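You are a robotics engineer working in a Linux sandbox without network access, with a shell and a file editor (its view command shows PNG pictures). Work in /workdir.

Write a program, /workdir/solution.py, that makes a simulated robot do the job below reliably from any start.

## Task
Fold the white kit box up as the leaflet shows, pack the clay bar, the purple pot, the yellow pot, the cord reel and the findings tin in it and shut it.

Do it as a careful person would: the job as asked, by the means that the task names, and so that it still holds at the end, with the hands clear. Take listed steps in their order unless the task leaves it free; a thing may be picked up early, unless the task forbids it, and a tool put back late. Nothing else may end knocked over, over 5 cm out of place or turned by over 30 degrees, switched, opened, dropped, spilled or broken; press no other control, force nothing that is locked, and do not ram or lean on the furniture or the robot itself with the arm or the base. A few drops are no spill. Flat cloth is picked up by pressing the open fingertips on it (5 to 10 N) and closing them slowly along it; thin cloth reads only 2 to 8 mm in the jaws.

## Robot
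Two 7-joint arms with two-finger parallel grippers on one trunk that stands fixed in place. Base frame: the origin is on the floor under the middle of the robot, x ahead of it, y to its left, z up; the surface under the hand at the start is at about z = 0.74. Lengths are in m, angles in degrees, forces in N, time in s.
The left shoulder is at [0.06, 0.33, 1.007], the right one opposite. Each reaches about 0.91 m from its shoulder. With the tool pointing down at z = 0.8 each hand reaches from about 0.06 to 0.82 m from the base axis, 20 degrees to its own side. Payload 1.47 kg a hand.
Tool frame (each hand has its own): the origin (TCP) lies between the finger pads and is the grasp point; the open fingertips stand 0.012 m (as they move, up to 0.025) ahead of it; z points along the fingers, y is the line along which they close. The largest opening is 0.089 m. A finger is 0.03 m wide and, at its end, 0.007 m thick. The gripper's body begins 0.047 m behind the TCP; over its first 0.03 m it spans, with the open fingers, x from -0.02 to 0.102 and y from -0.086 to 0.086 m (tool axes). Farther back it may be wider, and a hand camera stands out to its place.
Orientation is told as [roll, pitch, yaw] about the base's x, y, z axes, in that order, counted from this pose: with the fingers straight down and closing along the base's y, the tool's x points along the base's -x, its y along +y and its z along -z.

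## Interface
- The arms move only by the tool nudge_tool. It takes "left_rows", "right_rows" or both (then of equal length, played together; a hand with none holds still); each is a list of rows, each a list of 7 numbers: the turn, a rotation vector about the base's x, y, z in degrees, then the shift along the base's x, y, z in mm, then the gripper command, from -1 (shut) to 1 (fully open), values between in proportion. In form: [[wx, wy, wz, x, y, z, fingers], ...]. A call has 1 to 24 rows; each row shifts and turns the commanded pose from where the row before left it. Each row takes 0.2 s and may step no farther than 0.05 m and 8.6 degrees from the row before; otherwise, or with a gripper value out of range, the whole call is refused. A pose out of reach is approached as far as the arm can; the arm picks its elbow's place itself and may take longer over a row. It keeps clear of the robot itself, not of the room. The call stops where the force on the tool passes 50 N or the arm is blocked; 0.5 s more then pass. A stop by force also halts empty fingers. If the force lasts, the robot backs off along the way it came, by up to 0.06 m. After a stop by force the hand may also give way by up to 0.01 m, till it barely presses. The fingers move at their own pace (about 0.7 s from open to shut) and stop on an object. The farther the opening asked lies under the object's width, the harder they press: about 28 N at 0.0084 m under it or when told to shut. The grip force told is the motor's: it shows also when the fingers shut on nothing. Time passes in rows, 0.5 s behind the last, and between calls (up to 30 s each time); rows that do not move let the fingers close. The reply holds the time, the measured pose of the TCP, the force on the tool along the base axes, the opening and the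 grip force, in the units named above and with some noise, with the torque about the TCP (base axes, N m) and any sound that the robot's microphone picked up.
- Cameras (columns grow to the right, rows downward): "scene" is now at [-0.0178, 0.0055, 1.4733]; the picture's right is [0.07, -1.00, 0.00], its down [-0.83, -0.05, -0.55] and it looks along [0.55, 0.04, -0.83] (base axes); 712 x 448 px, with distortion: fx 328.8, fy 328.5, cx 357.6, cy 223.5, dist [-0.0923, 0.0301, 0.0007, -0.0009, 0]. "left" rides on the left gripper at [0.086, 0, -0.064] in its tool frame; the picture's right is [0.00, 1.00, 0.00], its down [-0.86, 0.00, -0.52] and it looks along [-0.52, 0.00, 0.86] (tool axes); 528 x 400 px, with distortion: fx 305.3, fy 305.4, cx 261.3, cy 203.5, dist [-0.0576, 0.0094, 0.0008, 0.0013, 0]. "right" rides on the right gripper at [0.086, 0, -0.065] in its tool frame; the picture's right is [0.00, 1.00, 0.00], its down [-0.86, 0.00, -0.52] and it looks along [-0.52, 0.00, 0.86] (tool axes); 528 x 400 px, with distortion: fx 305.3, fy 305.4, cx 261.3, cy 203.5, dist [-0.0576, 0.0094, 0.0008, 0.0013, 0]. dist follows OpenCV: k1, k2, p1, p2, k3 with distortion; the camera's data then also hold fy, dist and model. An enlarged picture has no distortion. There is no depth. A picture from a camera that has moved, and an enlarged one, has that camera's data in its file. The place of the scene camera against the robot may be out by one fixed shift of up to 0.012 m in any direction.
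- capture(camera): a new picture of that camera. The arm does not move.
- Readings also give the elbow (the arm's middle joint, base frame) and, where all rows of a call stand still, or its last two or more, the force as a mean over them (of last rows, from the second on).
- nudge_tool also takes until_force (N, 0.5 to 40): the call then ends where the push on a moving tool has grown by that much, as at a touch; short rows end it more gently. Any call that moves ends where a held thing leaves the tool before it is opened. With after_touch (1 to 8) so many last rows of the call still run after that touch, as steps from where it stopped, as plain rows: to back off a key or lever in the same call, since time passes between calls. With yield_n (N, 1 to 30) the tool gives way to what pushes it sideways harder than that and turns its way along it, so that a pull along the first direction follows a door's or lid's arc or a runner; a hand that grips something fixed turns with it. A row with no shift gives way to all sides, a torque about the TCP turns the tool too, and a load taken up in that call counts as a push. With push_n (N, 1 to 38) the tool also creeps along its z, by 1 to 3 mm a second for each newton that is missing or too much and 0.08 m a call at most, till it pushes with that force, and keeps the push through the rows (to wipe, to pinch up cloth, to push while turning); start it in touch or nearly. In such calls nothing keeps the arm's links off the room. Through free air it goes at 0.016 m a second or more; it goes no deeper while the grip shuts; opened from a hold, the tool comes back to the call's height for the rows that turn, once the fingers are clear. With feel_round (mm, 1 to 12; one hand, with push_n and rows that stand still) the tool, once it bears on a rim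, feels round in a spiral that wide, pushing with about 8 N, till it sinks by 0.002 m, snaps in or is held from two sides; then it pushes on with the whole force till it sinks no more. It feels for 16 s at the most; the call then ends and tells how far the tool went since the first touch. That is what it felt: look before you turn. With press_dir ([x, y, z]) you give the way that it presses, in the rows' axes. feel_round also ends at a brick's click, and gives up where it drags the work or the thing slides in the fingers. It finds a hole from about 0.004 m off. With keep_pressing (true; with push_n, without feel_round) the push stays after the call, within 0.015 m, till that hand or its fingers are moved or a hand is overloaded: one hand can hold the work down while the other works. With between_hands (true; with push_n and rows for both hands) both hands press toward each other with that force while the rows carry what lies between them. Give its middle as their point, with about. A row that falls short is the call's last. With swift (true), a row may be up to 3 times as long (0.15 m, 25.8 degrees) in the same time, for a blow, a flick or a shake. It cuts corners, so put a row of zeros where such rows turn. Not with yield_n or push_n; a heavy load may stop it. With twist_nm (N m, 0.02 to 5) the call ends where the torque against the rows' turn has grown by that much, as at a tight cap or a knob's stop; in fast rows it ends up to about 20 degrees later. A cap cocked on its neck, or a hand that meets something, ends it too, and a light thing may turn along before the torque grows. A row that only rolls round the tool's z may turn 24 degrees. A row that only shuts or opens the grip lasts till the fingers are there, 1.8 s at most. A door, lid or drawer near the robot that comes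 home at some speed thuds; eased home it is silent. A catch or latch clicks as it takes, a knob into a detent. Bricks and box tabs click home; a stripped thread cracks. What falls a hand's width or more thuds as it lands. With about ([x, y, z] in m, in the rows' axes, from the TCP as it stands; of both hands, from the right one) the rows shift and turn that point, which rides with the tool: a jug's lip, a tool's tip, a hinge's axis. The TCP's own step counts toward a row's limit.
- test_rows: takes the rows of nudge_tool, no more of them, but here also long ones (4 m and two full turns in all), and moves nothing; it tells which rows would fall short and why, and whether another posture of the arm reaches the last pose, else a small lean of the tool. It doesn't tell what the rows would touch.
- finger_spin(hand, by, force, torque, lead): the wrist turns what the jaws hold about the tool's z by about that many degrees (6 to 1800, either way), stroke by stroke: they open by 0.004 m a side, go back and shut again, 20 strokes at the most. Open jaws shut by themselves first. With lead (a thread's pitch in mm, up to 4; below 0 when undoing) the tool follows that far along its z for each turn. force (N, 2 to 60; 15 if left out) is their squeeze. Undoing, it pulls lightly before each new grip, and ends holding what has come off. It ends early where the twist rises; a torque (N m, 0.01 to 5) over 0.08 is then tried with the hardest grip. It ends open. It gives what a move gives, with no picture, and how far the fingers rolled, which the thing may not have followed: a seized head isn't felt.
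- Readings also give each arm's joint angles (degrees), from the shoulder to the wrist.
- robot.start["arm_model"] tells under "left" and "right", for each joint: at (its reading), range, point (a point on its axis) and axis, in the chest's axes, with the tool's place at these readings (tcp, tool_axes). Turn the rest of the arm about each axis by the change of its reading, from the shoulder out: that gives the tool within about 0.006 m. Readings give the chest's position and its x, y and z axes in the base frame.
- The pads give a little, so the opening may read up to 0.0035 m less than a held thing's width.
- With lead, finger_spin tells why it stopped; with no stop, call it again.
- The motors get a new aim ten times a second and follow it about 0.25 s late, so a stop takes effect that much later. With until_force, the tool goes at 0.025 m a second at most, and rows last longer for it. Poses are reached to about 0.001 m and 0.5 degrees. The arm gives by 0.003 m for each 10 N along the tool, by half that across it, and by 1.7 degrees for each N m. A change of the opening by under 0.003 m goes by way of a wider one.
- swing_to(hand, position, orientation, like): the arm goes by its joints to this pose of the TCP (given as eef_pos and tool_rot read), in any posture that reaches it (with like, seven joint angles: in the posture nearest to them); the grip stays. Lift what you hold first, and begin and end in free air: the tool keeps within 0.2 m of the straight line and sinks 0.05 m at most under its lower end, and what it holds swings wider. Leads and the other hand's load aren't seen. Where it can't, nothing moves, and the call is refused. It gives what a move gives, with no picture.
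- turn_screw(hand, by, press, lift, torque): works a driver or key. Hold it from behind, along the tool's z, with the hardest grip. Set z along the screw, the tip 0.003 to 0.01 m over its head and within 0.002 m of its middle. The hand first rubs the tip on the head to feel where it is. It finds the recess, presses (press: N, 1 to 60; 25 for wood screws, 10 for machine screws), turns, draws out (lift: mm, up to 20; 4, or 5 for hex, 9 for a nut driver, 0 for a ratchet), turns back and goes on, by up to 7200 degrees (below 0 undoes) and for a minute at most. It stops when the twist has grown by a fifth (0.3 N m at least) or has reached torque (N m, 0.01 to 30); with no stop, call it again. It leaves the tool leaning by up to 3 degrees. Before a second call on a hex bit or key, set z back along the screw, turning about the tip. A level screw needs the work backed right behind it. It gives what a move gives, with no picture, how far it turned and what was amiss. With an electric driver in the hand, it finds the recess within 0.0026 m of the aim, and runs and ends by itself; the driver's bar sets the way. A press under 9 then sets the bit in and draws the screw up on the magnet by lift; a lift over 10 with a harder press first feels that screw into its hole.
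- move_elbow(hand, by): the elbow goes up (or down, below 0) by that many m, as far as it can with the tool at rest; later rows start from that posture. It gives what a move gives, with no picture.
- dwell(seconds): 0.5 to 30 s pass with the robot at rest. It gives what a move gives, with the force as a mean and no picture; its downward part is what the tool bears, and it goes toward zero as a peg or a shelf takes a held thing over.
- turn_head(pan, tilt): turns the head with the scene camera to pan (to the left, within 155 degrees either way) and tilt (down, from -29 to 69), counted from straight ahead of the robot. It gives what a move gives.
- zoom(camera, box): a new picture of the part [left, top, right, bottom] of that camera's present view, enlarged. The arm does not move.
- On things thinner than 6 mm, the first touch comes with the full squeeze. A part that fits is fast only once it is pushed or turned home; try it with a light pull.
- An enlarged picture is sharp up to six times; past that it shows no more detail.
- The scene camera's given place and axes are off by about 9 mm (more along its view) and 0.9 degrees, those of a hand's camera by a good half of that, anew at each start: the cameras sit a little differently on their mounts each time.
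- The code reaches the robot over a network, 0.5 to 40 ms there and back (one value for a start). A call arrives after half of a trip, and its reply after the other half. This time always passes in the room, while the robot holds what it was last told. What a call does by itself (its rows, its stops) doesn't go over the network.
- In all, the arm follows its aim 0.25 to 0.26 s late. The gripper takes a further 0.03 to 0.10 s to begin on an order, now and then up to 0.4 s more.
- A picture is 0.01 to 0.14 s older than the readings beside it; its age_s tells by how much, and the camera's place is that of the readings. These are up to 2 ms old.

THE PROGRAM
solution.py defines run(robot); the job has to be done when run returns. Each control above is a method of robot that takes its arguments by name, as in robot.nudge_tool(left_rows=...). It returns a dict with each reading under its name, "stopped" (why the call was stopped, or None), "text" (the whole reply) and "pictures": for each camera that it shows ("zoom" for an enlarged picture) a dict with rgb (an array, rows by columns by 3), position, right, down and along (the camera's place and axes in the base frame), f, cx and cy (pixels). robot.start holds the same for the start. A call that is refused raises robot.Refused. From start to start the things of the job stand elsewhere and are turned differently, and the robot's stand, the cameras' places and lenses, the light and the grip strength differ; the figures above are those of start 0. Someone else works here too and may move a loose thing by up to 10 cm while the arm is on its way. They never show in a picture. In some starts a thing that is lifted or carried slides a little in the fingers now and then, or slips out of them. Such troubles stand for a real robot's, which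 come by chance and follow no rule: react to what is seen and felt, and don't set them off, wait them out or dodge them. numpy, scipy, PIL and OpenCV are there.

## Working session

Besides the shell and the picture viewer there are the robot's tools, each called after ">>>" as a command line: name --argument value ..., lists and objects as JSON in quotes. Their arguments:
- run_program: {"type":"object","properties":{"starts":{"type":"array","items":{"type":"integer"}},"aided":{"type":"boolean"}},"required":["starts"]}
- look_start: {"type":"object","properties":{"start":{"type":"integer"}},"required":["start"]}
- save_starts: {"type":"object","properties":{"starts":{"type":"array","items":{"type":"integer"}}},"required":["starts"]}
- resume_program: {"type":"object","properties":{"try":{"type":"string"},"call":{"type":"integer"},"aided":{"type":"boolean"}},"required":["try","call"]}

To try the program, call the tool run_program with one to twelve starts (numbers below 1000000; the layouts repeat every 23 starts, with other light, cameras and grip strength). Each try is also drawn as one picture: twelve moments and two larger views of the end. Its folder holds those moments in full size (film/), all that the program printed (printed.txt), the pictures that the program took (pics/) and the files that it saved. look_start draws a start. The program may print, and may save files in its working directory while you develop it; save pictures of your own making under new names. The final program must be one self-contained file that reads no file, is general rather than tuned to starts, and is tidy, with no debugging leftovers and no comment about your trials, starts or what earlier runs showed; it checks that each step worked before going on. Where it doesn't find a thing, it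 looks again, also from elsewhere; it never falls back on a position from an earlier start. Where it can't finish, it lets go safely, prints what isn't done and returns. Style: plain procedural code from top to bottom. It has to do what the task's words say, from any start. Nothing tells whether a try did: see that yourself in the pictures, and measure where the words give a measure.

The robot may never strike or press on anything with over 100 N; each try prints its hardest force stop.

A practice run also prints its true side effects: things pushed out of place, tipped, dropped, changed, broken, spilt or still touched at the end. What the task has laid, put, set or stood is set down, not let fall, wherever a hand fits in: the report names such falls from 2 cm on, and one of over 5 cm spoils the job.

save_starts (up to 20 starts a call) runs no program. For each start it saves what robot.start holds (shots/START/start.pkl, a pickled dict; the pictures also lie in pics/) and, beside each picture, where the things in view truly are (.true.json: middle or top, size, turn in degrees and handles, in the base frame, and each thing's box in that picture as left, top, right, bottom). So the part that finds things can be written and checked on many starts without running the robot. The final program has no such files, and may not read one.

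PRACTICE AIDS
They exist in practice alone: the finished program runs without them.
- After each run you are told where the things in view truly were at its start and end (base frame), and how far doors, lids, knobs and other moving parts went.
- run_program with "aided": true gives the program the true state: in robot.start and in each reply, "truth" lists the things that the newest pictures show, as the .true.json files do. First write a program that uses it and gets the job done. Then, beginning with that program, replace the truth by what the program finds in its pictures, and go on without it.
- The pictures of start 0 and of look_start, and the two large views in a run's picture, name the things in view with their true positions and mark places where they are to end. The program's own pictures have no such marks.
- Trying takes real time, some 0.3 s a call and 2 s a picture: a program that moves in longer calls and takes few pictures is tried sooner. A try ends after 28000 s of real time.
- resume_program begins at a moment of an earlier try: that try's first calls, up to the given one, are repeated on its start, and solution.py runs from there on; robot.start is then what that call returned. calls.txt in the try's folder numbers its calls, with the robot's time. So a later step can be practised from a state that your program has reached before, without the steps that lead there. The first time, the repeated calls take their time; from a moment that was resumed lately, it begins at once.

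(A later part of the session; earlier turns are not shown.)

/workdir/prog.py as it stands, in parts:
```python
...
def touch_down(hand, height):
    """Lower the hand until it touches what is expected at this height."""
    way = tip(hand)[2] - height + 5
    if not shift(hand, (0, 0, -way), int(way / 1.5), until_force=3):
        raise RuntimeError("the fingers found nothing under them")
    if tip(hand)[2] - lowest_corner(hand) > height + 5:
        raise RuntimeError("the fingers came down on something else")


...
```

```bash
cd /workdir; cat src/p1.py src/p2.py | cut -c1-130 | head -c 29000
```

```text
"""Fold the kit box, pack the five things in it and shut it.

Lengths are in mm, angles in degrees, forces in N. Unless a name says "world", places are in the box's frame:
the origin is on the table under the middle of the box's floor, x runs toward the lid and y to the left.
A hand's place is that of its fingertips. Its turn is (azimuth of its camera, lean toward +x, lean toward +y).
"""
from contextlib import suppress

import cv2
import numpy as np
from scipy.optimize import least_squares
from scipy.spatial.transform import Rotation

UP = np.array([0.0, 0.0, 1.0])
TOOL_DOWN = np.diag([-1.0, 1.0, -1.0])
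SIGN = {"left": 1, "right": -1}
OTHER = {"left": "right", "right": "left"}
ELBOW_UP = [0, -20, 10, 115, 0, 85, 10]
WRIST_REACH = 625

S = {}  # the robot, its last readings and all that has been found out so far


# ---------------------------------------------------------------- geometry

def sind(angle):
    return np.sin(np.radians(angle))


def cosd(angle):
    return np.cos(np.radians(angle))


def bearing(v):
    return np.degrees(np.arctan2(v[1], v[0]))


def wrapped(angle):
    return (angle + 180) % 360 - 180


def rotation(vector):
    return Rotation.from_rotvec(np.radians(vector)).as_matrix()


def about_z(angle):
    c, s = cosd(angle), sind(angle)
    return np.array([[c, -s, 0], [s, c, 0], [0, 0, 1]])


def to_world(points, box=None):
    x, y, yaw = S["box"] if box is None else box
    return np.asarray(points, float) @ about_z(yaw).T + (x, y, S["table"])


def to_box(points, box=None):
    x, y, yaw = S["box"] if box is None else box
    return (np.asarray(points, float) - (x, y, S["table"])) @ about_z(yaw)


def world_way(vector):
    return (about_z(S["box"][2]) @ np.asarray(vector, float)).tolist()


def tool_axes(turn):
    return rotation([-turn[2], turn[1], 0]) @ about_z(turn[0] - 180) @ TOOL_DOWN


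def tool_turn(axes):
    back = -axes[:, 2]
    lean = back[:2] / (np.hypot(*back[:2]) + 1e-12) * np.degrees(np.arccos(min(back[2], 1)))
    return np.array([bearing(rotation([lean[1], -lean[0], 0]) @ axes[:, 0]), *lean])


def tip_ahead(grip):
    return np.interp(grip, [-1, -0.5, 0, 0.5, 1], [24, 23.3, 21.5, 17.5, 11])


def shoulder(hand, box=None):
    """The hand's shoulder in the frame of the box, or of each of several poses of it."""
    x, y, yaw = np.transpose(S["box"] if box is None else box)
    x, y = 60 - x, 330 * SIGN[hand] - y
    return np.stack([x * cosd(yaw) + y * sind(yaw), y * cosd(yaw) - x * sind(yaw), 0 * x + 1007 - S["table"]], -1)


def stretch(hand, place, turn, box=None):
    """How much farther from the shoulder the wrist would be than is comfortable."""
    along = tool_axes(turn)[:, 2]
    arm = shoulder(hand, box) - (np.asarray(place, float) - 271 * along)
    return np.hypot(arm @ along, np.linalg.norm(np.cross(arm, along), axis=-1) - 76) - WRIST_REACH


def within_reach(hand, place, turn):
    """The turn, leant toward the shoulder as far as the place demands."""
    turn = np.array(turn, float)
    home = (shoulder(hand) - place)[:2]
    for _ in range(80):
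        if stretch(hand, place, turn) <= 0 or np.linalg.norm(turn[1:]) > 47:
            break
        turn[1:] += home / np.linalg.norm(home)
    return turn


def lookout(hand, x, y, height):
    """A place over a point from which the hand's camera can look, or as near to that as the arm gets."""
    place = np.array([x, y, 0.0])
    while stretch(hand, place, (0, 0, 0)) > 135:
        place[:2] += 0.01 * (shoulder(hand) - place)[:2]
    return place + height * UP


def from_shoulder(hand, pose):
    """How far from that hand's shoulder a wrist is at this place and turn, seen from above."""
    return np.linalg.norm((pose[:3] - 271 * tool_axes(pose[3:])[:, 2] - shoulder(hand))[:2])


# ---------------------------------------------------------------- moving

def opening(hand):
    return S["now"][hand + "_width"] * 1000


def world_tool(hand):
    """The tool's origin and axes in the world."""
    axes = Rotation.from_euler("xyz", S["now"][hand + "_tool_rot"], degrees=True).as_matrix() @ TOOL_DOWN
    return np.array(S["now"][hand + "_eef_pos"]) * 1000, axes


def tip(hand):
    origin, axes = world_tool(hand)
    return to_box(origin + axes[:, 2] * tip_ahead(opening(hand) / 44.5 - 1))


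def turn_of(hand):
    return tool_turn(about_z(-S["box"][2]) @ world_tool(hand)[1])


def lowest_corner(hand):
    """How far a corner of the shut, leaning fingers lies under the middle of their tips."""
    return abs(world_tool(hand)[1][2, :2]) @ (15.5, 6.2)


def force(hand):
    return about_z(-S["box"][2]) @ S["now"][hand + "_contact_force"]


def pause(seconds):
    S["now"] = S["robot"].dwell(seconds=seconds)


def play(rows, **options):
    """Play rows for one or both hands. Tells whether they ended at a touch."""
    if "press_dir" in options:
        options["press_dir"] = world_way(options["press_dir"])
    for first in range(0, len(next(iter(rows.values()))), 24):
        part = {hand + "_rows": [world_way(row[:3]) + world_way(row[3:6]) + [float(row[6])]
                                 for row in rows[hand][first:first + 24]] for hand in rows}
        reply = S["now"] = S["robot"].nudge_tool(**part, **options)
        S["clicks"] += reply["text"].count("click")
        if reply["stopped"] and "as much as was asked" in reply["stopped"]:
            return True
        if reply["stopped"]:
            raise RuntimeError(reply["stopped"])
        if "out of reach" in reply["text"]:
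            raise RuntimeError("a place was out of reach")
    return False


def shift(hand, way, rows=1, grip=None, **options):
    """Shift the hand from where it was last told to be."""
    if grip is not None:
        S["grip"][hand] = grip
    return play({hand: [[0, 0, 0, *np.divide(way, rows), S["grip"][hand]]] * rows}, **options)


def move(hand, *path, grip=None, step=40, **options):
    """Move through places (x, y, z), each of which may be followed by a turn. The camera never passes the arm."""
    if grip is not None:
        S["grip"][hand] = grip
    grip = S["grip"][hand]
    place, turn = tip(hand), turn_of(hand)
    home = bearing(shoulder(hand) - place)
    turn[0] = home + (turn[0] - home) % 360
    ahead, axes = tip_ahead(opening(hand) / 44.5 - 1), tool_axes(turn)
    origin = place - axes[:, 2] * ahead
    rows = []
    for point in path:
        goal = np.array(point[:3], float)
        aim = within_reach(hand, goal, point[3:] if len(point) > 3 else turn)
        home += wrapped(bearing(shoulder(hand) - goal) - home)
        aim[0] = home + (aim[0] - home) % 360
        swing = np.linalg.norm(aim - turn)
        length = np.linalg.norm(goal - place) + abs(tip_ahead(grip) - ahead) / 2 + 4
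        count = int(np.ceil(max(length / step, swing / 8)))
        for part in np.arange(1, count + 1) / count:
            new_axes = tool_axes(turn + (aim - turn) * part)
            new_origin = place + (goal - place) * part - new_axes[:, 2] * (ahead + (tip_ahead(grip) - ahead) * part)
            spin = Rotation.from_matrix(new_axes @ axes.T).as_rotvec(degrees=True)
            rows.append([*spin, *(new_origin - origin), grip])
            origin, axes = new_origin, new_axes
        place, turn, ahead = goal, aim, tip_ahead(grip)
    return play({hand: rows}, **options)


def wandering(hand):
    """How far the elbow has turned sideways, out of the upright plane of the arm."""
    joints = S["now"][hand + "_joint angles"]
    return abs(joints[0] - joints[2])


def right_the_elbow(hand):
    joints = np.array(S["now"][hand + "_joint angles"])
    joints[[0, 2]] = (joints[0] + joints[2]) / 2
    with suppress(S["robot"].Refused):
        S["now"] = S["robot"].swing_to(hand=hand, position=S["now"][hand + "_eef_pos"],
                                       orientation=S["now"][hand + "_tool_rot"], like=joints.tolist())


def travel(hand, place, turn, grip=-1, height=85):
    """Go up, across and down to a place. An elbow that has wandered sideways is first brought back."""
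    x, y, z = tip(hand)
    above = (x, y, max(z, height))
    across = (place[0], place[1], max(place[2], height))
    wandered = wandering(hand) > 32
    if z < height - 5 and (wandered or grip != S["grip"][hand]):
        move(hand, above)
    if wandered:
        right_the_elbow(hand)
    move(hand, above, above, (*across, *turn), across, place, grip=grip)


def park(hand, aside=0):
    """Raise a hand in front of its shoulder, where it hides nothing and leaves room for the other one."""
    place = to_box((545, 300 * SIGN[hand] + aside, 1080))
    if np.linalg.norm(tip(hand) - place) > 30:
        cross_to(hand, (*place, -S["box"][2], 0, 0))
    if wandering(hand) > 20:
        right_the_elbow(hand)


def park_both():
    for hand in sorted(SIGN, key=lambda hand: SIGN[hand] * world_tool(hand)[0][1]):
        park(hand)


def make_way(hand):
    """Park the other hand. If the box lies to the right, the right hand goes out as far for the left one."""
    park(OTHER[hand], aside=min(S["box"][1], 0) if hand == "left" else 0)


def stand_by(hand):
    """Wait beside the box, out of the head's line of sight and so far out that the elbow stays over the shoulder."""
    place = S["box"][:2] + about_z(bearing(S["box"]))[:2, 1] * 215 * SIGN[hand]
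    while hand == "right" and np.linalg.norm(place - (60, -330)) < 430:
        place *= 1.02
    travel(hand, to_box((*place, S["table"] + 170)), (-S["box"][2], 0, 0), height=110)


def raise_arms():
    """Bring both arms high over the table, with their elbows up."""
    for hand, s in SIGN.items():
        x, y, z = tip(hand)
        move(hand, (x, y, z + 20), (max(x, 430), s * min(s * y, 290), 370), grip=-1)
    for hand, s in SIGN.items():
        S["now"] = S["robot"].swing_to(hand=hand, position=[0.43, 0.3 * s, 1.12], orientation=[0, 0, 180],
                                       like=ELBOW_UP)


# ---------------------------------------------------------------- the card

def mirrored(half):
    return half + [(x, -y) for x, y in reversed(half)]


def ring(outline, spacing=20):
    corners = np.array(outline, float)
    return np.concatenate([np.linspace(a, b, int(np.linalg.norm(b - a) / spacing) + 1, endpoint=False)
                           for a, b in zip(corners, np.roll(corners, -1, 0))])


def cut_card():
    """Each panel as it lies flat: what it hangs on, a point of its crease, the way out from there, its outline."""
    panels = {
        "floor": (None, (0, 0), (1, 0), mirrored([(-76.6, 89), (76.6, 89)])),
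        "front": ("floor", (-76.6, 0), (-1, 0), mirrored([(-125.8, 90.5), (-76.6, 90.5)])),
        "rim": ("front", (-125.8, 0), (-1, 0), mirrored([(-132.6, 86), (-125.8, 86)])),
        "inner": ("rim", (-132.6, 0), (-1, 0), mirrored([(-179.5, 31), (-182.5, 33), (-182.5, 65), (-179.5, 67),
                                                         (-179.5, 83.3), (-132.6, 86)])),
        "back": ("floor", (76.6, 0), (1, 0), mirrored([(76.6, 89.5), (125.8, 89.5)])),
        "lid": ("back", (125.8, 0), (1, 0), mirrored([(125.8, 84.5), (268, 84.5)])),
        "flap": ("lid", (268, 0), (1, 0), mirrored([(268, 80), (308, 69)])),
    }
    for side, s in SIGN.items():
        for name, parent, crease, way, outline in (
                ("side", "floor", (0, 89), (0, s), [(-73.3, 89), (-73.3, 138.2), (73.3, 138.2), (73.3, 89)]),
                ("front ear", side + " side", (-73.3, 0), (-1, 0),
                 [(-73.3, 92), (-133, 92), (-133, 126.5), (-113, 136.5), (-73.3, 136.5)]),
                ("back ear", side + " side", (73.3, 0), (1, 0),
                 [(73.3, 92), (129.5, 92), (129.5, 126.5), (109.5, 136.5), (73.3, 136.5)]),
                ("wing", "lid", (0, 84.5), (0, s),
                 [(131.5, 84.5), (137, 98.5), (148.5, 109.5), (161, 118), (178, 125.7), (246, 125.7), (263, 84.5)])):
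            panels[side + " " + name] = (parent, (crease[0], s * crease[1]), way, [(x, s * y) for x, y in outline])
    return panels


PANELS = cut_card()


def inside(outline, points):
    """Which of the points lie within the outline."""
    x, y = points[..., 0], points[..., 1]
    odd = np.zeros(x.shape, bool)
    for (x0, y0), (x1, y1) in zip(outline, outline[1:] + outline[:1]):
        if y0 != y1:
            odd ^= ((y0 > y) != (y1 > y)) & (x < x0 + (y - y0) * (x1 - x0) / (y1 - y0))
    return odd


def edge_marks(name):
    """Points along a flat panel's cut edges, and the way out of the card at each."""
    outline = PANELS[name][3]
    points, ways = [], []
    for a, b in zip(np.array(outline), np.roll(outline, -1, 0)):
        length = np.linalg.norm(b - a)
        out = np.array([b[1] - a[1], a[0] - b[0]]) / length
        if inside(outline, (a + b) / 2 + out / 2):
            out = -out
        for along in np.arange(2 + (length - 4) % 4 / 2, length - 1.9, 4):
            point = a + (b - a) * along / length
            if not any(inside(other[3], point + out / 2) for other in PANELS.values()):
                points.append([*point, 0])
                ways.append([*out, 0])
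    return np.array(points).reshape(-1, 3), np.array(ways).reshape(-1, 3)


MARKS = {name: edge_marks(name) for name in PANELS}
BROW = np.linspace((-125.7, -78, 0), (-125.7, 78, 0), 40)  # the crease that shows as an edge once the rim is on top


def panel_frames(folds):
    """For each panel, the turn and shift that take it from flat to folded."""
    frames = {}
    for name, (parent, crease, way, _) in PANELS.items():
        axes, origin = frames.get(parent, (np.eye(3), np.zeros(3)))
        fold = rotation(np.array([way[1], -way[0], 0]) * folds[name])
        pivot = np.array([*crease, 1.5])
        frames[name] = (axes @ fold, origin + axes @ (pivot - fold @ pivot))
    return frames


# ---------------------------------------------------------------- pictures

def arm_shapes():
    """Both arms as rods (one end, the other, radius) in the world."""
    rods = []
    for hand in SIGN:
        origin, axes = world_tool(hand)
        x, y, z = axes.T
        wide = opening(hand) / 2
        elbow, root = np.array(S["now"][hand + "_elbow"]) * 1000, to_world(shoulder(hand))
        rods += [(hand, origin + 22 * z + s * wide * y, origin - 30 * z + s * wide * y, 22) for s in (1, -1)]
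        rods += [(hand, origin - 45 * z - (25 + wide) * y, origin - 45 * z + (25 + wide) * y, 32),
                 (hand, origin - 70 * z, origin - 70 * z + 85 * x, 35), (hand, origin - 90 * z, origin - 260 * z, 68),
                 (None, origin - 270 * z, elbow, 95), (None, elbow, root, 80), (None, root, root + 90 * UP, 125)]
    return rods


def as_view(picture, camera):
    rods = [rod[1:] for rod in arm_shapes() if rod[0] != camera]
    if camera in SIGN:
        rods += [rod[1:] for rod in arm_shapes() if rod[0] == camera][:2]
    return {"camera": camera, "rgb": np.asarray(picture["rgb"], np.float32), "arms": rods,
            "origin": np.array(picture["position"]) * 1000,
            "axes": np.array([picture["right"], picture["down"], picture["along"]]).T,
            "focus": np.array([picture["f"], picture.get("fy", picture["f"])]),
            "middle": np.array([picture["cx"], picture["cy"]]), "lens": picture.get("dist", [0] * 5)}


def capture(camera):
    return as_view(S["robot"].capture(camera=camera)["pictures"][camera], camera)


def zoom(world_points):
    """An enlarged picture from the head that takes in these points."""
    pixels = project(S["overview"], world_points)
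    height, width = S["overview"]["rgb"].shape[:2]
    low, high = pixels.min(0), pixels.max(0)
    half = np.array([width, height]) / 2 * np.clip(np.max((high - low) / (width, height)), 1 / 6, 1)
    middle = np.clip((low + high) / 2, half, (width, height) - half)
    box = [int(v) for v in (*(middle - half), *(middle + half))]
    return as_view(S["robot"].zoom(camera="scene", box=box)["pictures"]["zoom"], "scene")


def eye(view):
    """The camera's place and axes in the world, corrected for how it sits on its mount."""
    error = S["mount"][view["camera"]]
    return view["origin"] + view["axes"] @ error[:3], view["axes"] @ rotation(error[3:])


def project(view, world_points):
    origin, axes = eye(view)
    local = (world_points - origin) @ axes
    x, y = (np.clip(local[..., k] / np.maximum(local[..., 2], 1), -1.6, 1.6) for k in (0, 1))
    k1, k2, p1, p2, k3 = view["lens"]
    r2 = x * x + y * y
    scale = 1 + r2 * (k1 + r2 * (k2 + r2 * k3))
    bent = np.stack([x * scale + 2 * p1 * x * y + p2 * (r2 + 2 * x * x),
                     y * scale + 2 * p2 * x * y + p1 * (r2 + 2 * y * y)], -1)
    return bent * view["focus"] + view["middle"]


def sample(image, pixels):
    u, v = pixels[..., 0].astype(np.float32), pixels[..., 1].astype(np.float32)
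    return cv2.remap(image, u, v, cv2.INTER_LINEAR, borderMode=cv2.BORDER_REPLICATE)


def in_sight(view, world_points, bulk=1.0):
    """Which points are in the picture and not behind an arm. With less bulk the arms are taken to be slimmer."""
    origin = eye(view)[0]
    pixels = project(view, world_points)
    free = np.all((pixels > 4) & (pixels < np.array(view["rgb"].shape[1::-1]) - 5), -1)
    rays = world_points - origin
    rays = rays / np.linalg.norm(rays, axis=-1, keepdims=True)
    for a, b, radius in view["arms"]:
        for part in np.linspace(0, 1, int(2 * np.linalg.norm(b - a) / radius) + 2):
            ball = a + (b - a) * part - origin
            along = np.maximum(rays @ ball, 0)
            free &= ball @ ball - along ** 2 > (bulk * radius) ** 2
    return free


def level_grid(centre, half, size, height):
    """World points on a level square, x along the columns and y along the rows."""
    steps = np.arange(-round(half / size), round(half / size) + 1) * size
    x, y = np.meshgrid(centre[0] + steps, centre[1] + steps)
    return np.stack([x, y, np.full(x.shape, S["table"] + height)], -1)


def from_above(view, grid):
    """The picture laid onto a level grid."""
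    pixels = project(view, grid)
    middle = len(grid) // 2
    blur = 0.4 * np.linalg.norm(pixels[middle, middle + 1] - pixels[middle, middle])
    return sample(cv2.GaussianBlur(view["rgb"], (0, 0), max(blur, 0.3)), pixels)


# ---------------------------------------------------------------- seeing the box

def card_edges(view, names, box, folds):
    """Where the camera sees these panels' cut edges: each a point, one 1 mm to its darker side and one 1 mm on.

    A panel that lies shows its outline against the table. One that stands shows the dark band of the cut itself.
    """
    frames = panel_frames(folds)
    camera = to_box(eye(view)[0], box)
    marks = []
    for name in names:
        axes, origin = frames[name]
        points, ways = MARKS[name]
        borders = [(points + 3 * UP, ways, ways)]
        if axes[2, 2] < 0.9:
            toward = (camera - origin) @ axes - points
            shown = np.sum(ways * toward, 1) > 0.3 * np.linalg.norm(toward, axis=1)
            borders = [(points[shown], ways[shown], UP), (points[shown] + 3 * UP, ways[shown], -UP)]
        if axes[2, 2] < -0.5 and name == "rim":
            out = np.tile([1.0, 0, 0], (len(BROW), 1))
            borders = [(BROW, out, out)]
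        for at, out, dark in borders:
            marks += list(np.stack([at, at + dark, at + np.cross(UP, out), at + 3 * out], 1) @ axes.T + origin)
    marks = np.array(marks).reshape(-1, 4, 3)
    points = marks[:, 0]
    rays = (camera - points) / np.linalg.norm(camera - points, axis=1, keepdims=True)
    seen = in_sight(view, to_world(points, box))
    for name, (axes, origin) in frames.items():
        start, way = (points - origin) @ axes, rays @ axes
        far = (1.5 - start[:, 2]) / np.where(abs(way[:, 2]) < 1e-6, 1e-6, way[:, 2])
        seen &= ~((far > 1) & inside(PANELS[name][3], start + way * far[:, None]))
        beside = (marks[:, 3] - origin) @ axes
        seen &= ~((abs(beside[:, 2] - 1.5) < 2.5) & inside(PANELS[name][3], beside))
    return marks[seen, :3]


def find_edges(view, world_marks, span):
    """Near each mark, where the picture falls from light to dark: that pixel, mm per pixel outward, the contrast."""
    pixels = project(view, world_marks)
    along = pixels[:, 2] - pixels[:, 0]
    along /= np.linalg.norm(along, axis=1, keepdims=True)
    out = along[:, ::-1] * (1, -1)
    out *= np.where(np.sum(out * (pixels[:, 1] - pixels[:, 0]), 1, keepdims=True) < 0, -1, 1)
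    scale = view["focus"][0] / np.linalg.norm(world_marks[:, 0] - eye(view)[0], axis=1, keepdims=True)
    offsets = np.arange(-span - 2.5, span + 2.6, 0.25)
    line = pixels[:, :1] + (out * scale)[:, None] * offsets[:, None]
    blue = np.ascontiguousarray(view["rgb"][..., 2])
    profile = sum(sample(blue, line + (along * scale * k)[:, None]) for k in (-1.3, 0, 1.3)) / 3
    profile = cv2.GaussianBlur(profile, (9, 1), 1.5)
    fall = (profile[:, :-8] - profile[:, 8:])[:, 5:-5]
    fall = fall / (np.maximum(profile[:, :-8], profile[:, 8:])[:, 5:-5].max(1, keepdims=True) + 20)
    offsets = offsets[9:-9]
    peak = np.argmax((fall * (1 - 0.4 * (offsets / span) ** 2))[:, 1:-1], 1) + 1
    before, at, after = (fall[np.arange(len(fall)), peak + k] for k in (-1, 0, 1))
    found = offsets[peak] + np.clip(0.125 * (after - before) / np.maximum(2 * at - before - after, 1e-6), -0.25, 0.25)
    return pixels[:, 0] + out * scale * found[:, None], out / scale, at


def match_edges(view, names, box, span):
    marks = card_edges(view, names, box, S["folds"])
    if len(marks) < 10:
        raise RuntimeError("the box is hidden")
    pixels, out, contrast = find_edges(view, to_world(marks, box), span)
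    clear = contrast > 0.08
    return marks[clear, 0], pixels[clear], out[clear]


def misfit(view, match, box):
    points, pixels, out = match
    return np.sum((project(view, to_world(points, box)) - pixels) * out, 1)


def fit_box(view, names, box, spans):
    """The box's pose laid onto the picture's edges, and the share of them that agree, in the worse of its two axes."""
    start = np.array(box, float)
    for span in spans:
        match = match_edges(view, names, box, span)
        box = least_squares(lambda pose: np.r_[misfit(view, match, pose), 0.1 * (pose - start)], box,
                            loss="cauchy", f_scale=span / 5).x
    marks = card_edges(view, names, box, S["folds"])
    agree = find_edges(view, to_world(marks, box), 2)[2] > 0.08
    along = (marks[:, 2] - marks[:, 0])[:, :2] ** 2
    return box, np.min((agree @ along + 3) / (along.sum(0) + 4))


def slopes(image):
    return np.stack(np.gradient(cv2.GaussianBlur(image, (0, 0), 1.2))[::-1], -1)


def search_box(view, centre, reach, yaws, size):
    """How well the box's outline can explain the picture within reach of a centre, and the pose that does so."""
    grid = level_grid(centre, reach + 400, size, 3)
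    slope = slopes(np.log(from_above(view, grid) + 12) @ (-0.7, 0, 1))
    slope *= in_sight(view, grid)[..., None] / (np.linalg.norm(slope, axis=-1, keepdims=True) + 0.04)
    camera, half = eye(view)[0], round(400 / size)
    outlines = [np.insert(np.array(PANELS[name][3]), 2, 1.5, 1) @ axes.T + origin
                for name, (axes, origin) in panel_frames(S["folds"]).items()]
    best = (-1, None)
    for yaw in yaws:
        shape = np.zeros((2 * half + 1,) * 2, np.uint8)
        for outline in outlines:
            rays = to_world(outline, (*centre[:2], yaw)) - camera
            flat = (camera + rays * (grid[0, 0, 2] - camera[2]) / rays[:, 2:])[:, :2] - centre[:2]
            cv2.fillPoly(shape, [np.int32(16 * (flat / size + half))], 1, shift=4)
        inward = slopes(np.float32(shape))
        scores = cv2.matchTemplate(np.float32(slope), inward / np.linalg.norm(inward, axis=-1).sum(), cv2.TM_CCORR)
        _, score, _, (column, row) = cv2.minMaxLoc(scores)
        if score > best[0]:
            best = (score, np.array([*grid[row + half, column + half, :2], yaw]))
    return best


def box_points():
    """Points along all edges and creases of the box as it is folded now."""
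    rings = {name: ring(panel[3], 8) for name, panel in PANELS.items()}
    return np.concatenate([np.c_[rings[name], np.full(len(rings[name]), 1.5)] @ axes.T + origin
                           for name, (axes, origin) in panel_frames(S["folds"]).items()])


def box_picture(margin=25):
    points = to_world(box_points())
    return zoom(np.concatenate([points + margin * way for way in np.r_[np.eye(3), -np.eye(3)]]))


def family(name):
    """A panel and all that hang on it."""
    return [name] + [member for child in PANELS if PANELS[child][0] == name for member in family(child)]


def measure_fold(view, name, angles, names, **others):
    """Find the angle of a panel's crease at which the named panels' edges fit the picture best. Gives that fit."""
    def fit(angle):
        marks = to_world(card_edges(view, names, S["box"], {**S["folds"], **others, name: angle}))
        if len(marks) < 3:
            return 0
        pixels, out, contrast = find_edges(view, marks, 2.5)
        error = np.sum((project(view, marks[:, 0]) - pixels) * out, 1)
        return np.sum(np.clip(contrast, 0, 0.25) * np.exp(-0.5 * error ** 2)) / (len(marks) + 10)

    rough = max(angles, key=fit)
    S["folds"][name] = max(rough + np.arange(-2, 2.1, 0.5), key=fit)
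    return fit(S["folds"][name])


def look():
    """Find the box again by its steady panels, near where it was or else farther off. Gives the picture."""
    view = box_picture()
    box, share = fit_box(view, S["steady"], S["box"], (7, 4, 2))
    if share < 0.72:
        view = box_picture(130)
        rough = search_box(view, S["box"], 130, S["box"][2] + np.arange(-45, 46, 3), 4)[1]
        for back in (0, 12, 24, -12):
            other, other_share = fit_box(view, S["steady"], (*to_world((-back, 0, 0), rough)[:2], rough[2]), (7, 4, 2))
            if other_share > share + 0.05:
                box, share = other, other_share
    if share < 0.5:
        raise RuntimeError("the box was lost from sight")
    S["box"] = box
    return view


def calibrate(views):
    """Find the flat card's pose and how each camera sits on its mount. Gives the pose that each picture shows."""
    def misfits(guess):
        S["box"] = guess[:3]
        S["mount"].update(zip(S["mount"], guess[3:].reshape(-1, 6)))
        belief = guess[3:].reshape(-1, 6) / (20, 20, 20, 2, 2, 2)
        return np.concatenate([misfit(view, match, S["box"]) for view, match in zip(views, matches)] + list(belief))

    poses = [search_box(view, S["box"], 55, S["box"][2] + np.arange(-5, 5.1, 1), 2.5)[1] for view in views]
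    guess = np.r_[S["box"], np.zeros(18)]
    for spans in ((10, 7), (7, 4), (5, 3), (5, 3, 2)):
        matches = [match_edges(view, PANELS, fit_box(view, PANELS, pose, spans)[0], spans[-1])
                   for view, pose in zip(views, poses)]
        guess = least_squares(misfits, guess, loss="soft_l1", x_scale="jac").x
        misfits(guess)
        poses = [S["box"]] * len(views)
    return np.array([fit_box(view, PANELS, S["box"], (7, 4, 2))[0] for view in views])


def find_box():
    """Look round for the flat card, feel how high the table is and fix the card's pose from several sides."""
    S["mount"] = {camera: np.zeros(6) for camera in ("scene", *SIGN)}
    for pan, tilt in ((-5, 52), (-45, 50), (35, 50), (-5, 35)):
        S["now"] = S["robot"].turn_head(pan=pan, tilt=tilt)
        score, S["box"] = search_box(capture("scene"), np.array([550, 9.0 * pan]), 400, range(-180, 180, 4), 5)
        if score > 0.35:
            break
    else:
        raise RuntimeError("the flat box was not found")
    S["now"] = S["robot"].turn_head(pan=bearing(S["box"]) - 8, tilt=52)
    park("right")
    S["overview"] = capture("scene")
    views = [box_picture(50)]
    for hand in SIGN:
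        make_way(hand)
        for ahead, aside, swing in ((-70, 0, 90), (90, 0, 90), (10, -30, -90)):
            place = about_z(bearing(S["box"]) - S["box"][2]) @ (ahead, aside * SIGN[hand], 210)
            travel(hand, lookout(hand, *place), (swing * -SIGN[hand] - S["box"][2], 0, 0), grip=1)
            pause(0.5)
            views.append(capture(hand))
        if hand == min(SIGN, key=lambda hand: stretch(hand, (0, 0, 0), (0, 0, 0))):
            travel(hand, (0, 0, 25), (0, 0, 0))
            if not shift(hand, (0, 0, -45), 20, until_force=3):
                raise RuntimeError("the table was not felt")
            S["table"] += tip(hand)[2] - lowest_corner(hand) - 3.2
        park(hand)
    views.append(box_picture(50))
    poses = calibrate(views)
    if np.abs(poses - S["box"]).max() > 6 or min(fit_box(views[k], PANELS, S["box"], (2,))[1] for k in (0, -1)) < 0.6:
        raise RuntimeError("the pictures of the flat box do not agree")
```

```bash
cd /workdir; cat src/p6.py src/p8.py; cat tools/build.sh
```

```text
# ---------------------------------------------------------------- folding the lid

def crease_flap():
    """Crease the flap short of a right angle, so that it will press on the front wall and keep the lid down."""
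    hand = min(SIGN, key=lambda hand: stretch(hand, (325, 25 * SIGN[hand], 50), (0, 0, 10 * SIGN[hand])))
    s = SIGN[hand]
    clear_the_way()
    work_on("flap")
    pin(OTHER[hand], 165, -45 * s, (-90 * s, 0, -8 * s))
    if S["folds"]["flap"] < 20:
        start_crease(hand, (308, 25 * s), (1, 0), (-90 * s, 0, 10 * s), 40)
    push_over(hand, (268, 25 * s), (1, 0), (-90 * s, 0, 10 * s), 40, 135, 5)
    let_go(OTHER[hand])
    view = capture(hand)
    stand_by(hand)
    check_fold("flap", 62, 110, view)


def crease_wing(hand):
    s, name = SIGN[hand], hand + " wing"
    clear_the_way()
    work_on(name)
    pin(OTHER[hand], 205, -49 * s, (0, 0, -4 * s))
    if S["folds"][name] < 20:
        start_crease(hand, (210, 125.7 * s), (0, s), (0, 0, 0), 42)
    push_over(hand, (210, 84.5 * s), (0, s), (0, 0, 0), 42, 169, 4)
    let_go(OTHER[hand])
    stand_by(hand)
    check_fold(name, 88, 115)


def raise_lid():
    """Take the lid by its right wing and swing it up with the back wall."""
    pin("left", -35, 30, (0, 0, 10))
    work_on("back")
    hinge, start = np.array([76.6, 0, 1.5]), S["folds"]["back"]
    swing = [(*(hinge + rotation([0, -a, 0]) @ (128.4, -83, 12.5)), 0, 15 - 0.6 * a, 0)
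             for a in np.linspace(start, 76, 9)]
    travel("right", np.add(swing[0][:3], (5, 1, 56)), swing[0][3:], grip=-0.3, height=85 + 3 * start)
    move("right", swing[0])
    shift("right", (0, 0, 0), grip=-1)
    move("right", *swing[1:], step=10)
    pause(8)
    move("right", (115, -85, 123), step=10)
    shift("right", (0, 0, 0), grip=-0.3)
    shift("right", (-10, 0, 80), 3)
    let_go("left")
    stand_by("right")
    check_fold("back", 22, 90)


# ---------------------------------------------------------------- shutting the lid

def swing_lid():
    """With one hand against the front wall, swing the lid over with the other until its flap hangs over that wall."""
    travel("left", (-108, 0, 38), (180, -25, 15), height=110)
    move("left", (-90, 0, 38), step=5)
    S["box"] = S["box"] + (*world_way((tip("left")[0] + 92.7, 0, 0))[:2], 0)
    start = min(S["folds"]["back"], 45) - 5
    behind = [(89.6 + 191 * cosd(a), 0, 191 * sind(a) - 22) for a in np.linspace(start, 90, 7)]
    travel("right", np.add(behind[0], (18, 0, 0)), (90, 0, -10), height=210)
    over = []
    for a in range(100, 161, 10):
        reach = np.interp(a, (130, 160), (120, 100))
        over.append((76.6 + reach * cosd(a) + 1.5 * sind(a) + np.interp(a, (100, 120), (11, 6)), 0,
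                     50.7 + reach * sind(a) - 1.5 * cosd(a)))
    S["folds"].update(back=50, lid=45)
    move("right", *behind, step=12)
    if move("right", *over, step=10, until_force=15):
        raise RuntimeError("the lid is caught on a wall")
    shift("left", (-12, 0, 0))
    move("right", (5, 0, 83), (22, 0, 73.5, 90, 15, -10), step=8)


def tuck_flap():
    """Bend the flap in behind the front wall, lower the lid with it and press the lid down."""
    move("left", (-108, 0, 63, 180, -12, 15), (-88, 0, 63), step=8)
    shift("left", (13, 0, 0), 5)
    play({"left": [[0, 0, 0, -0.5, 0, -1.3, -1]] * 5, "right": [[0, 0, 0, -0.2, 0, -2, -1]] * 5})
    shift("left", (-28, 0, 10), 2)
    shift("right", (0, 0, 0), 12, push_n=12, press_dir=-UP)
    if tip("right")[2] > 62:
        raise RuntimeError("the flap does not go in")


def lid_gap():
    """How wide a dark band the head sees behind the rim: the flap of a lid that is ajar, or else the open tray."""
    view = look()
    strip = np.stack(np.meshgrid(np.arange(-76, -30), np.arange(-72, 73, 4), 53), -1)[:, :, 0]
    shade = np.median(sample(view["rgb"][..., 2], project(view, to_world(strip))), 0)
    return np.sum(shade[11:] < 0.75 * shade[:11].max())


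def shut_lid():
    """Swing the lid over unless it is nearly shut, and press it home until its creases have set."""
    if S["panel"] != "lid":
        count_packed()
        for name in set(THINGS) - set(S["packed"]):
            pack(name)
    work_on("lid")
    if S["folds"]["lid"] < 70:
        swing_lid()
        tuck_flap()
        S["folds"].update(back=88, lid=92)
    else:
        travel("right", (30, 0, 75), (90, 0, -10), height=110)
        shift("right", (0, 0, 0), 12, push_n=14, press_dir=-UP)
    pause(25)
    shift("right", (0, 0, 15), 3)
    shift("right", (20, 0, 120), 6)
    stand_by("right")
    stand_by("left")
    gap = lid_gap()
    if gap > 24:
        S["folds"].update(back=50, lid=45)
    if gap > 2:
        raise RuntimeError("the lid does not stay down")
#!/bin/bash
cd /workdir; cat src/p[0-9].py > prog.py; cat prog.py src/dev.py > solution.py; python3 -c "import ast;ast.parse(open('/workdir/solution.py').read())"
```

```bash
cd /workdir; sed -i 's/    way = tip(hand)\[2\] - height + 5/    way = tip(hand)[2] - height + 7/' src/p5.py; tools/build.sh; cp prog.py solution.py; cp prog.py prog_105.py; cp -r src src_bak_105; diff prog_102.py solution.py; awk 'length>120' solution.py; python3 -m pyflakes solution.py 2>&1 | head; grep -n "open(\|pickle\|truth" solution.py
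```

```text
662c662,663
< WOOD, CARD = (165, 128, 78), (115, 110, 92)
---
> WOOD, CARD = (165, 128, 78), (105, 99, 84)
> TIN_SIDE = {WOOD: (94, 73, 44), CARD: (123, 116, 98)}  # it mirrors what is round it
703c704
<         side = np.multiply(ground if name == "findings tin" else colour, 0.57)
---
>         side = TIN_SIDE[ground] if name == "findings tin" else np.multiply(colour, 0.57)
1052c1053
<     way = tip(hand)[2] - height + 5
---
>     way = tip(hand)[2] - height + 7
1599c1600
<     touch_down(hand, size_of(name)[2])
---
>     touch_down(hand, base_of(name)[2] + size_of(name)[2])
1655a1657,1662
> def against_wall(name):
>     """Whether a thing in the tray lies where a wing or the flap is to come down."""
>     outline = base_of(name) + footprint(name, S["things"][name][2] - S["box"][2])
>     return abs(outline[:, 1]).max() > 77 or outline[:, 0].min() < -61
> 
> 
1666a1674,1675
>             continue
>         if cramped and tries < 3 and against_wall(name) and draw_out(name):
python3.13: No module named pyflakes
```

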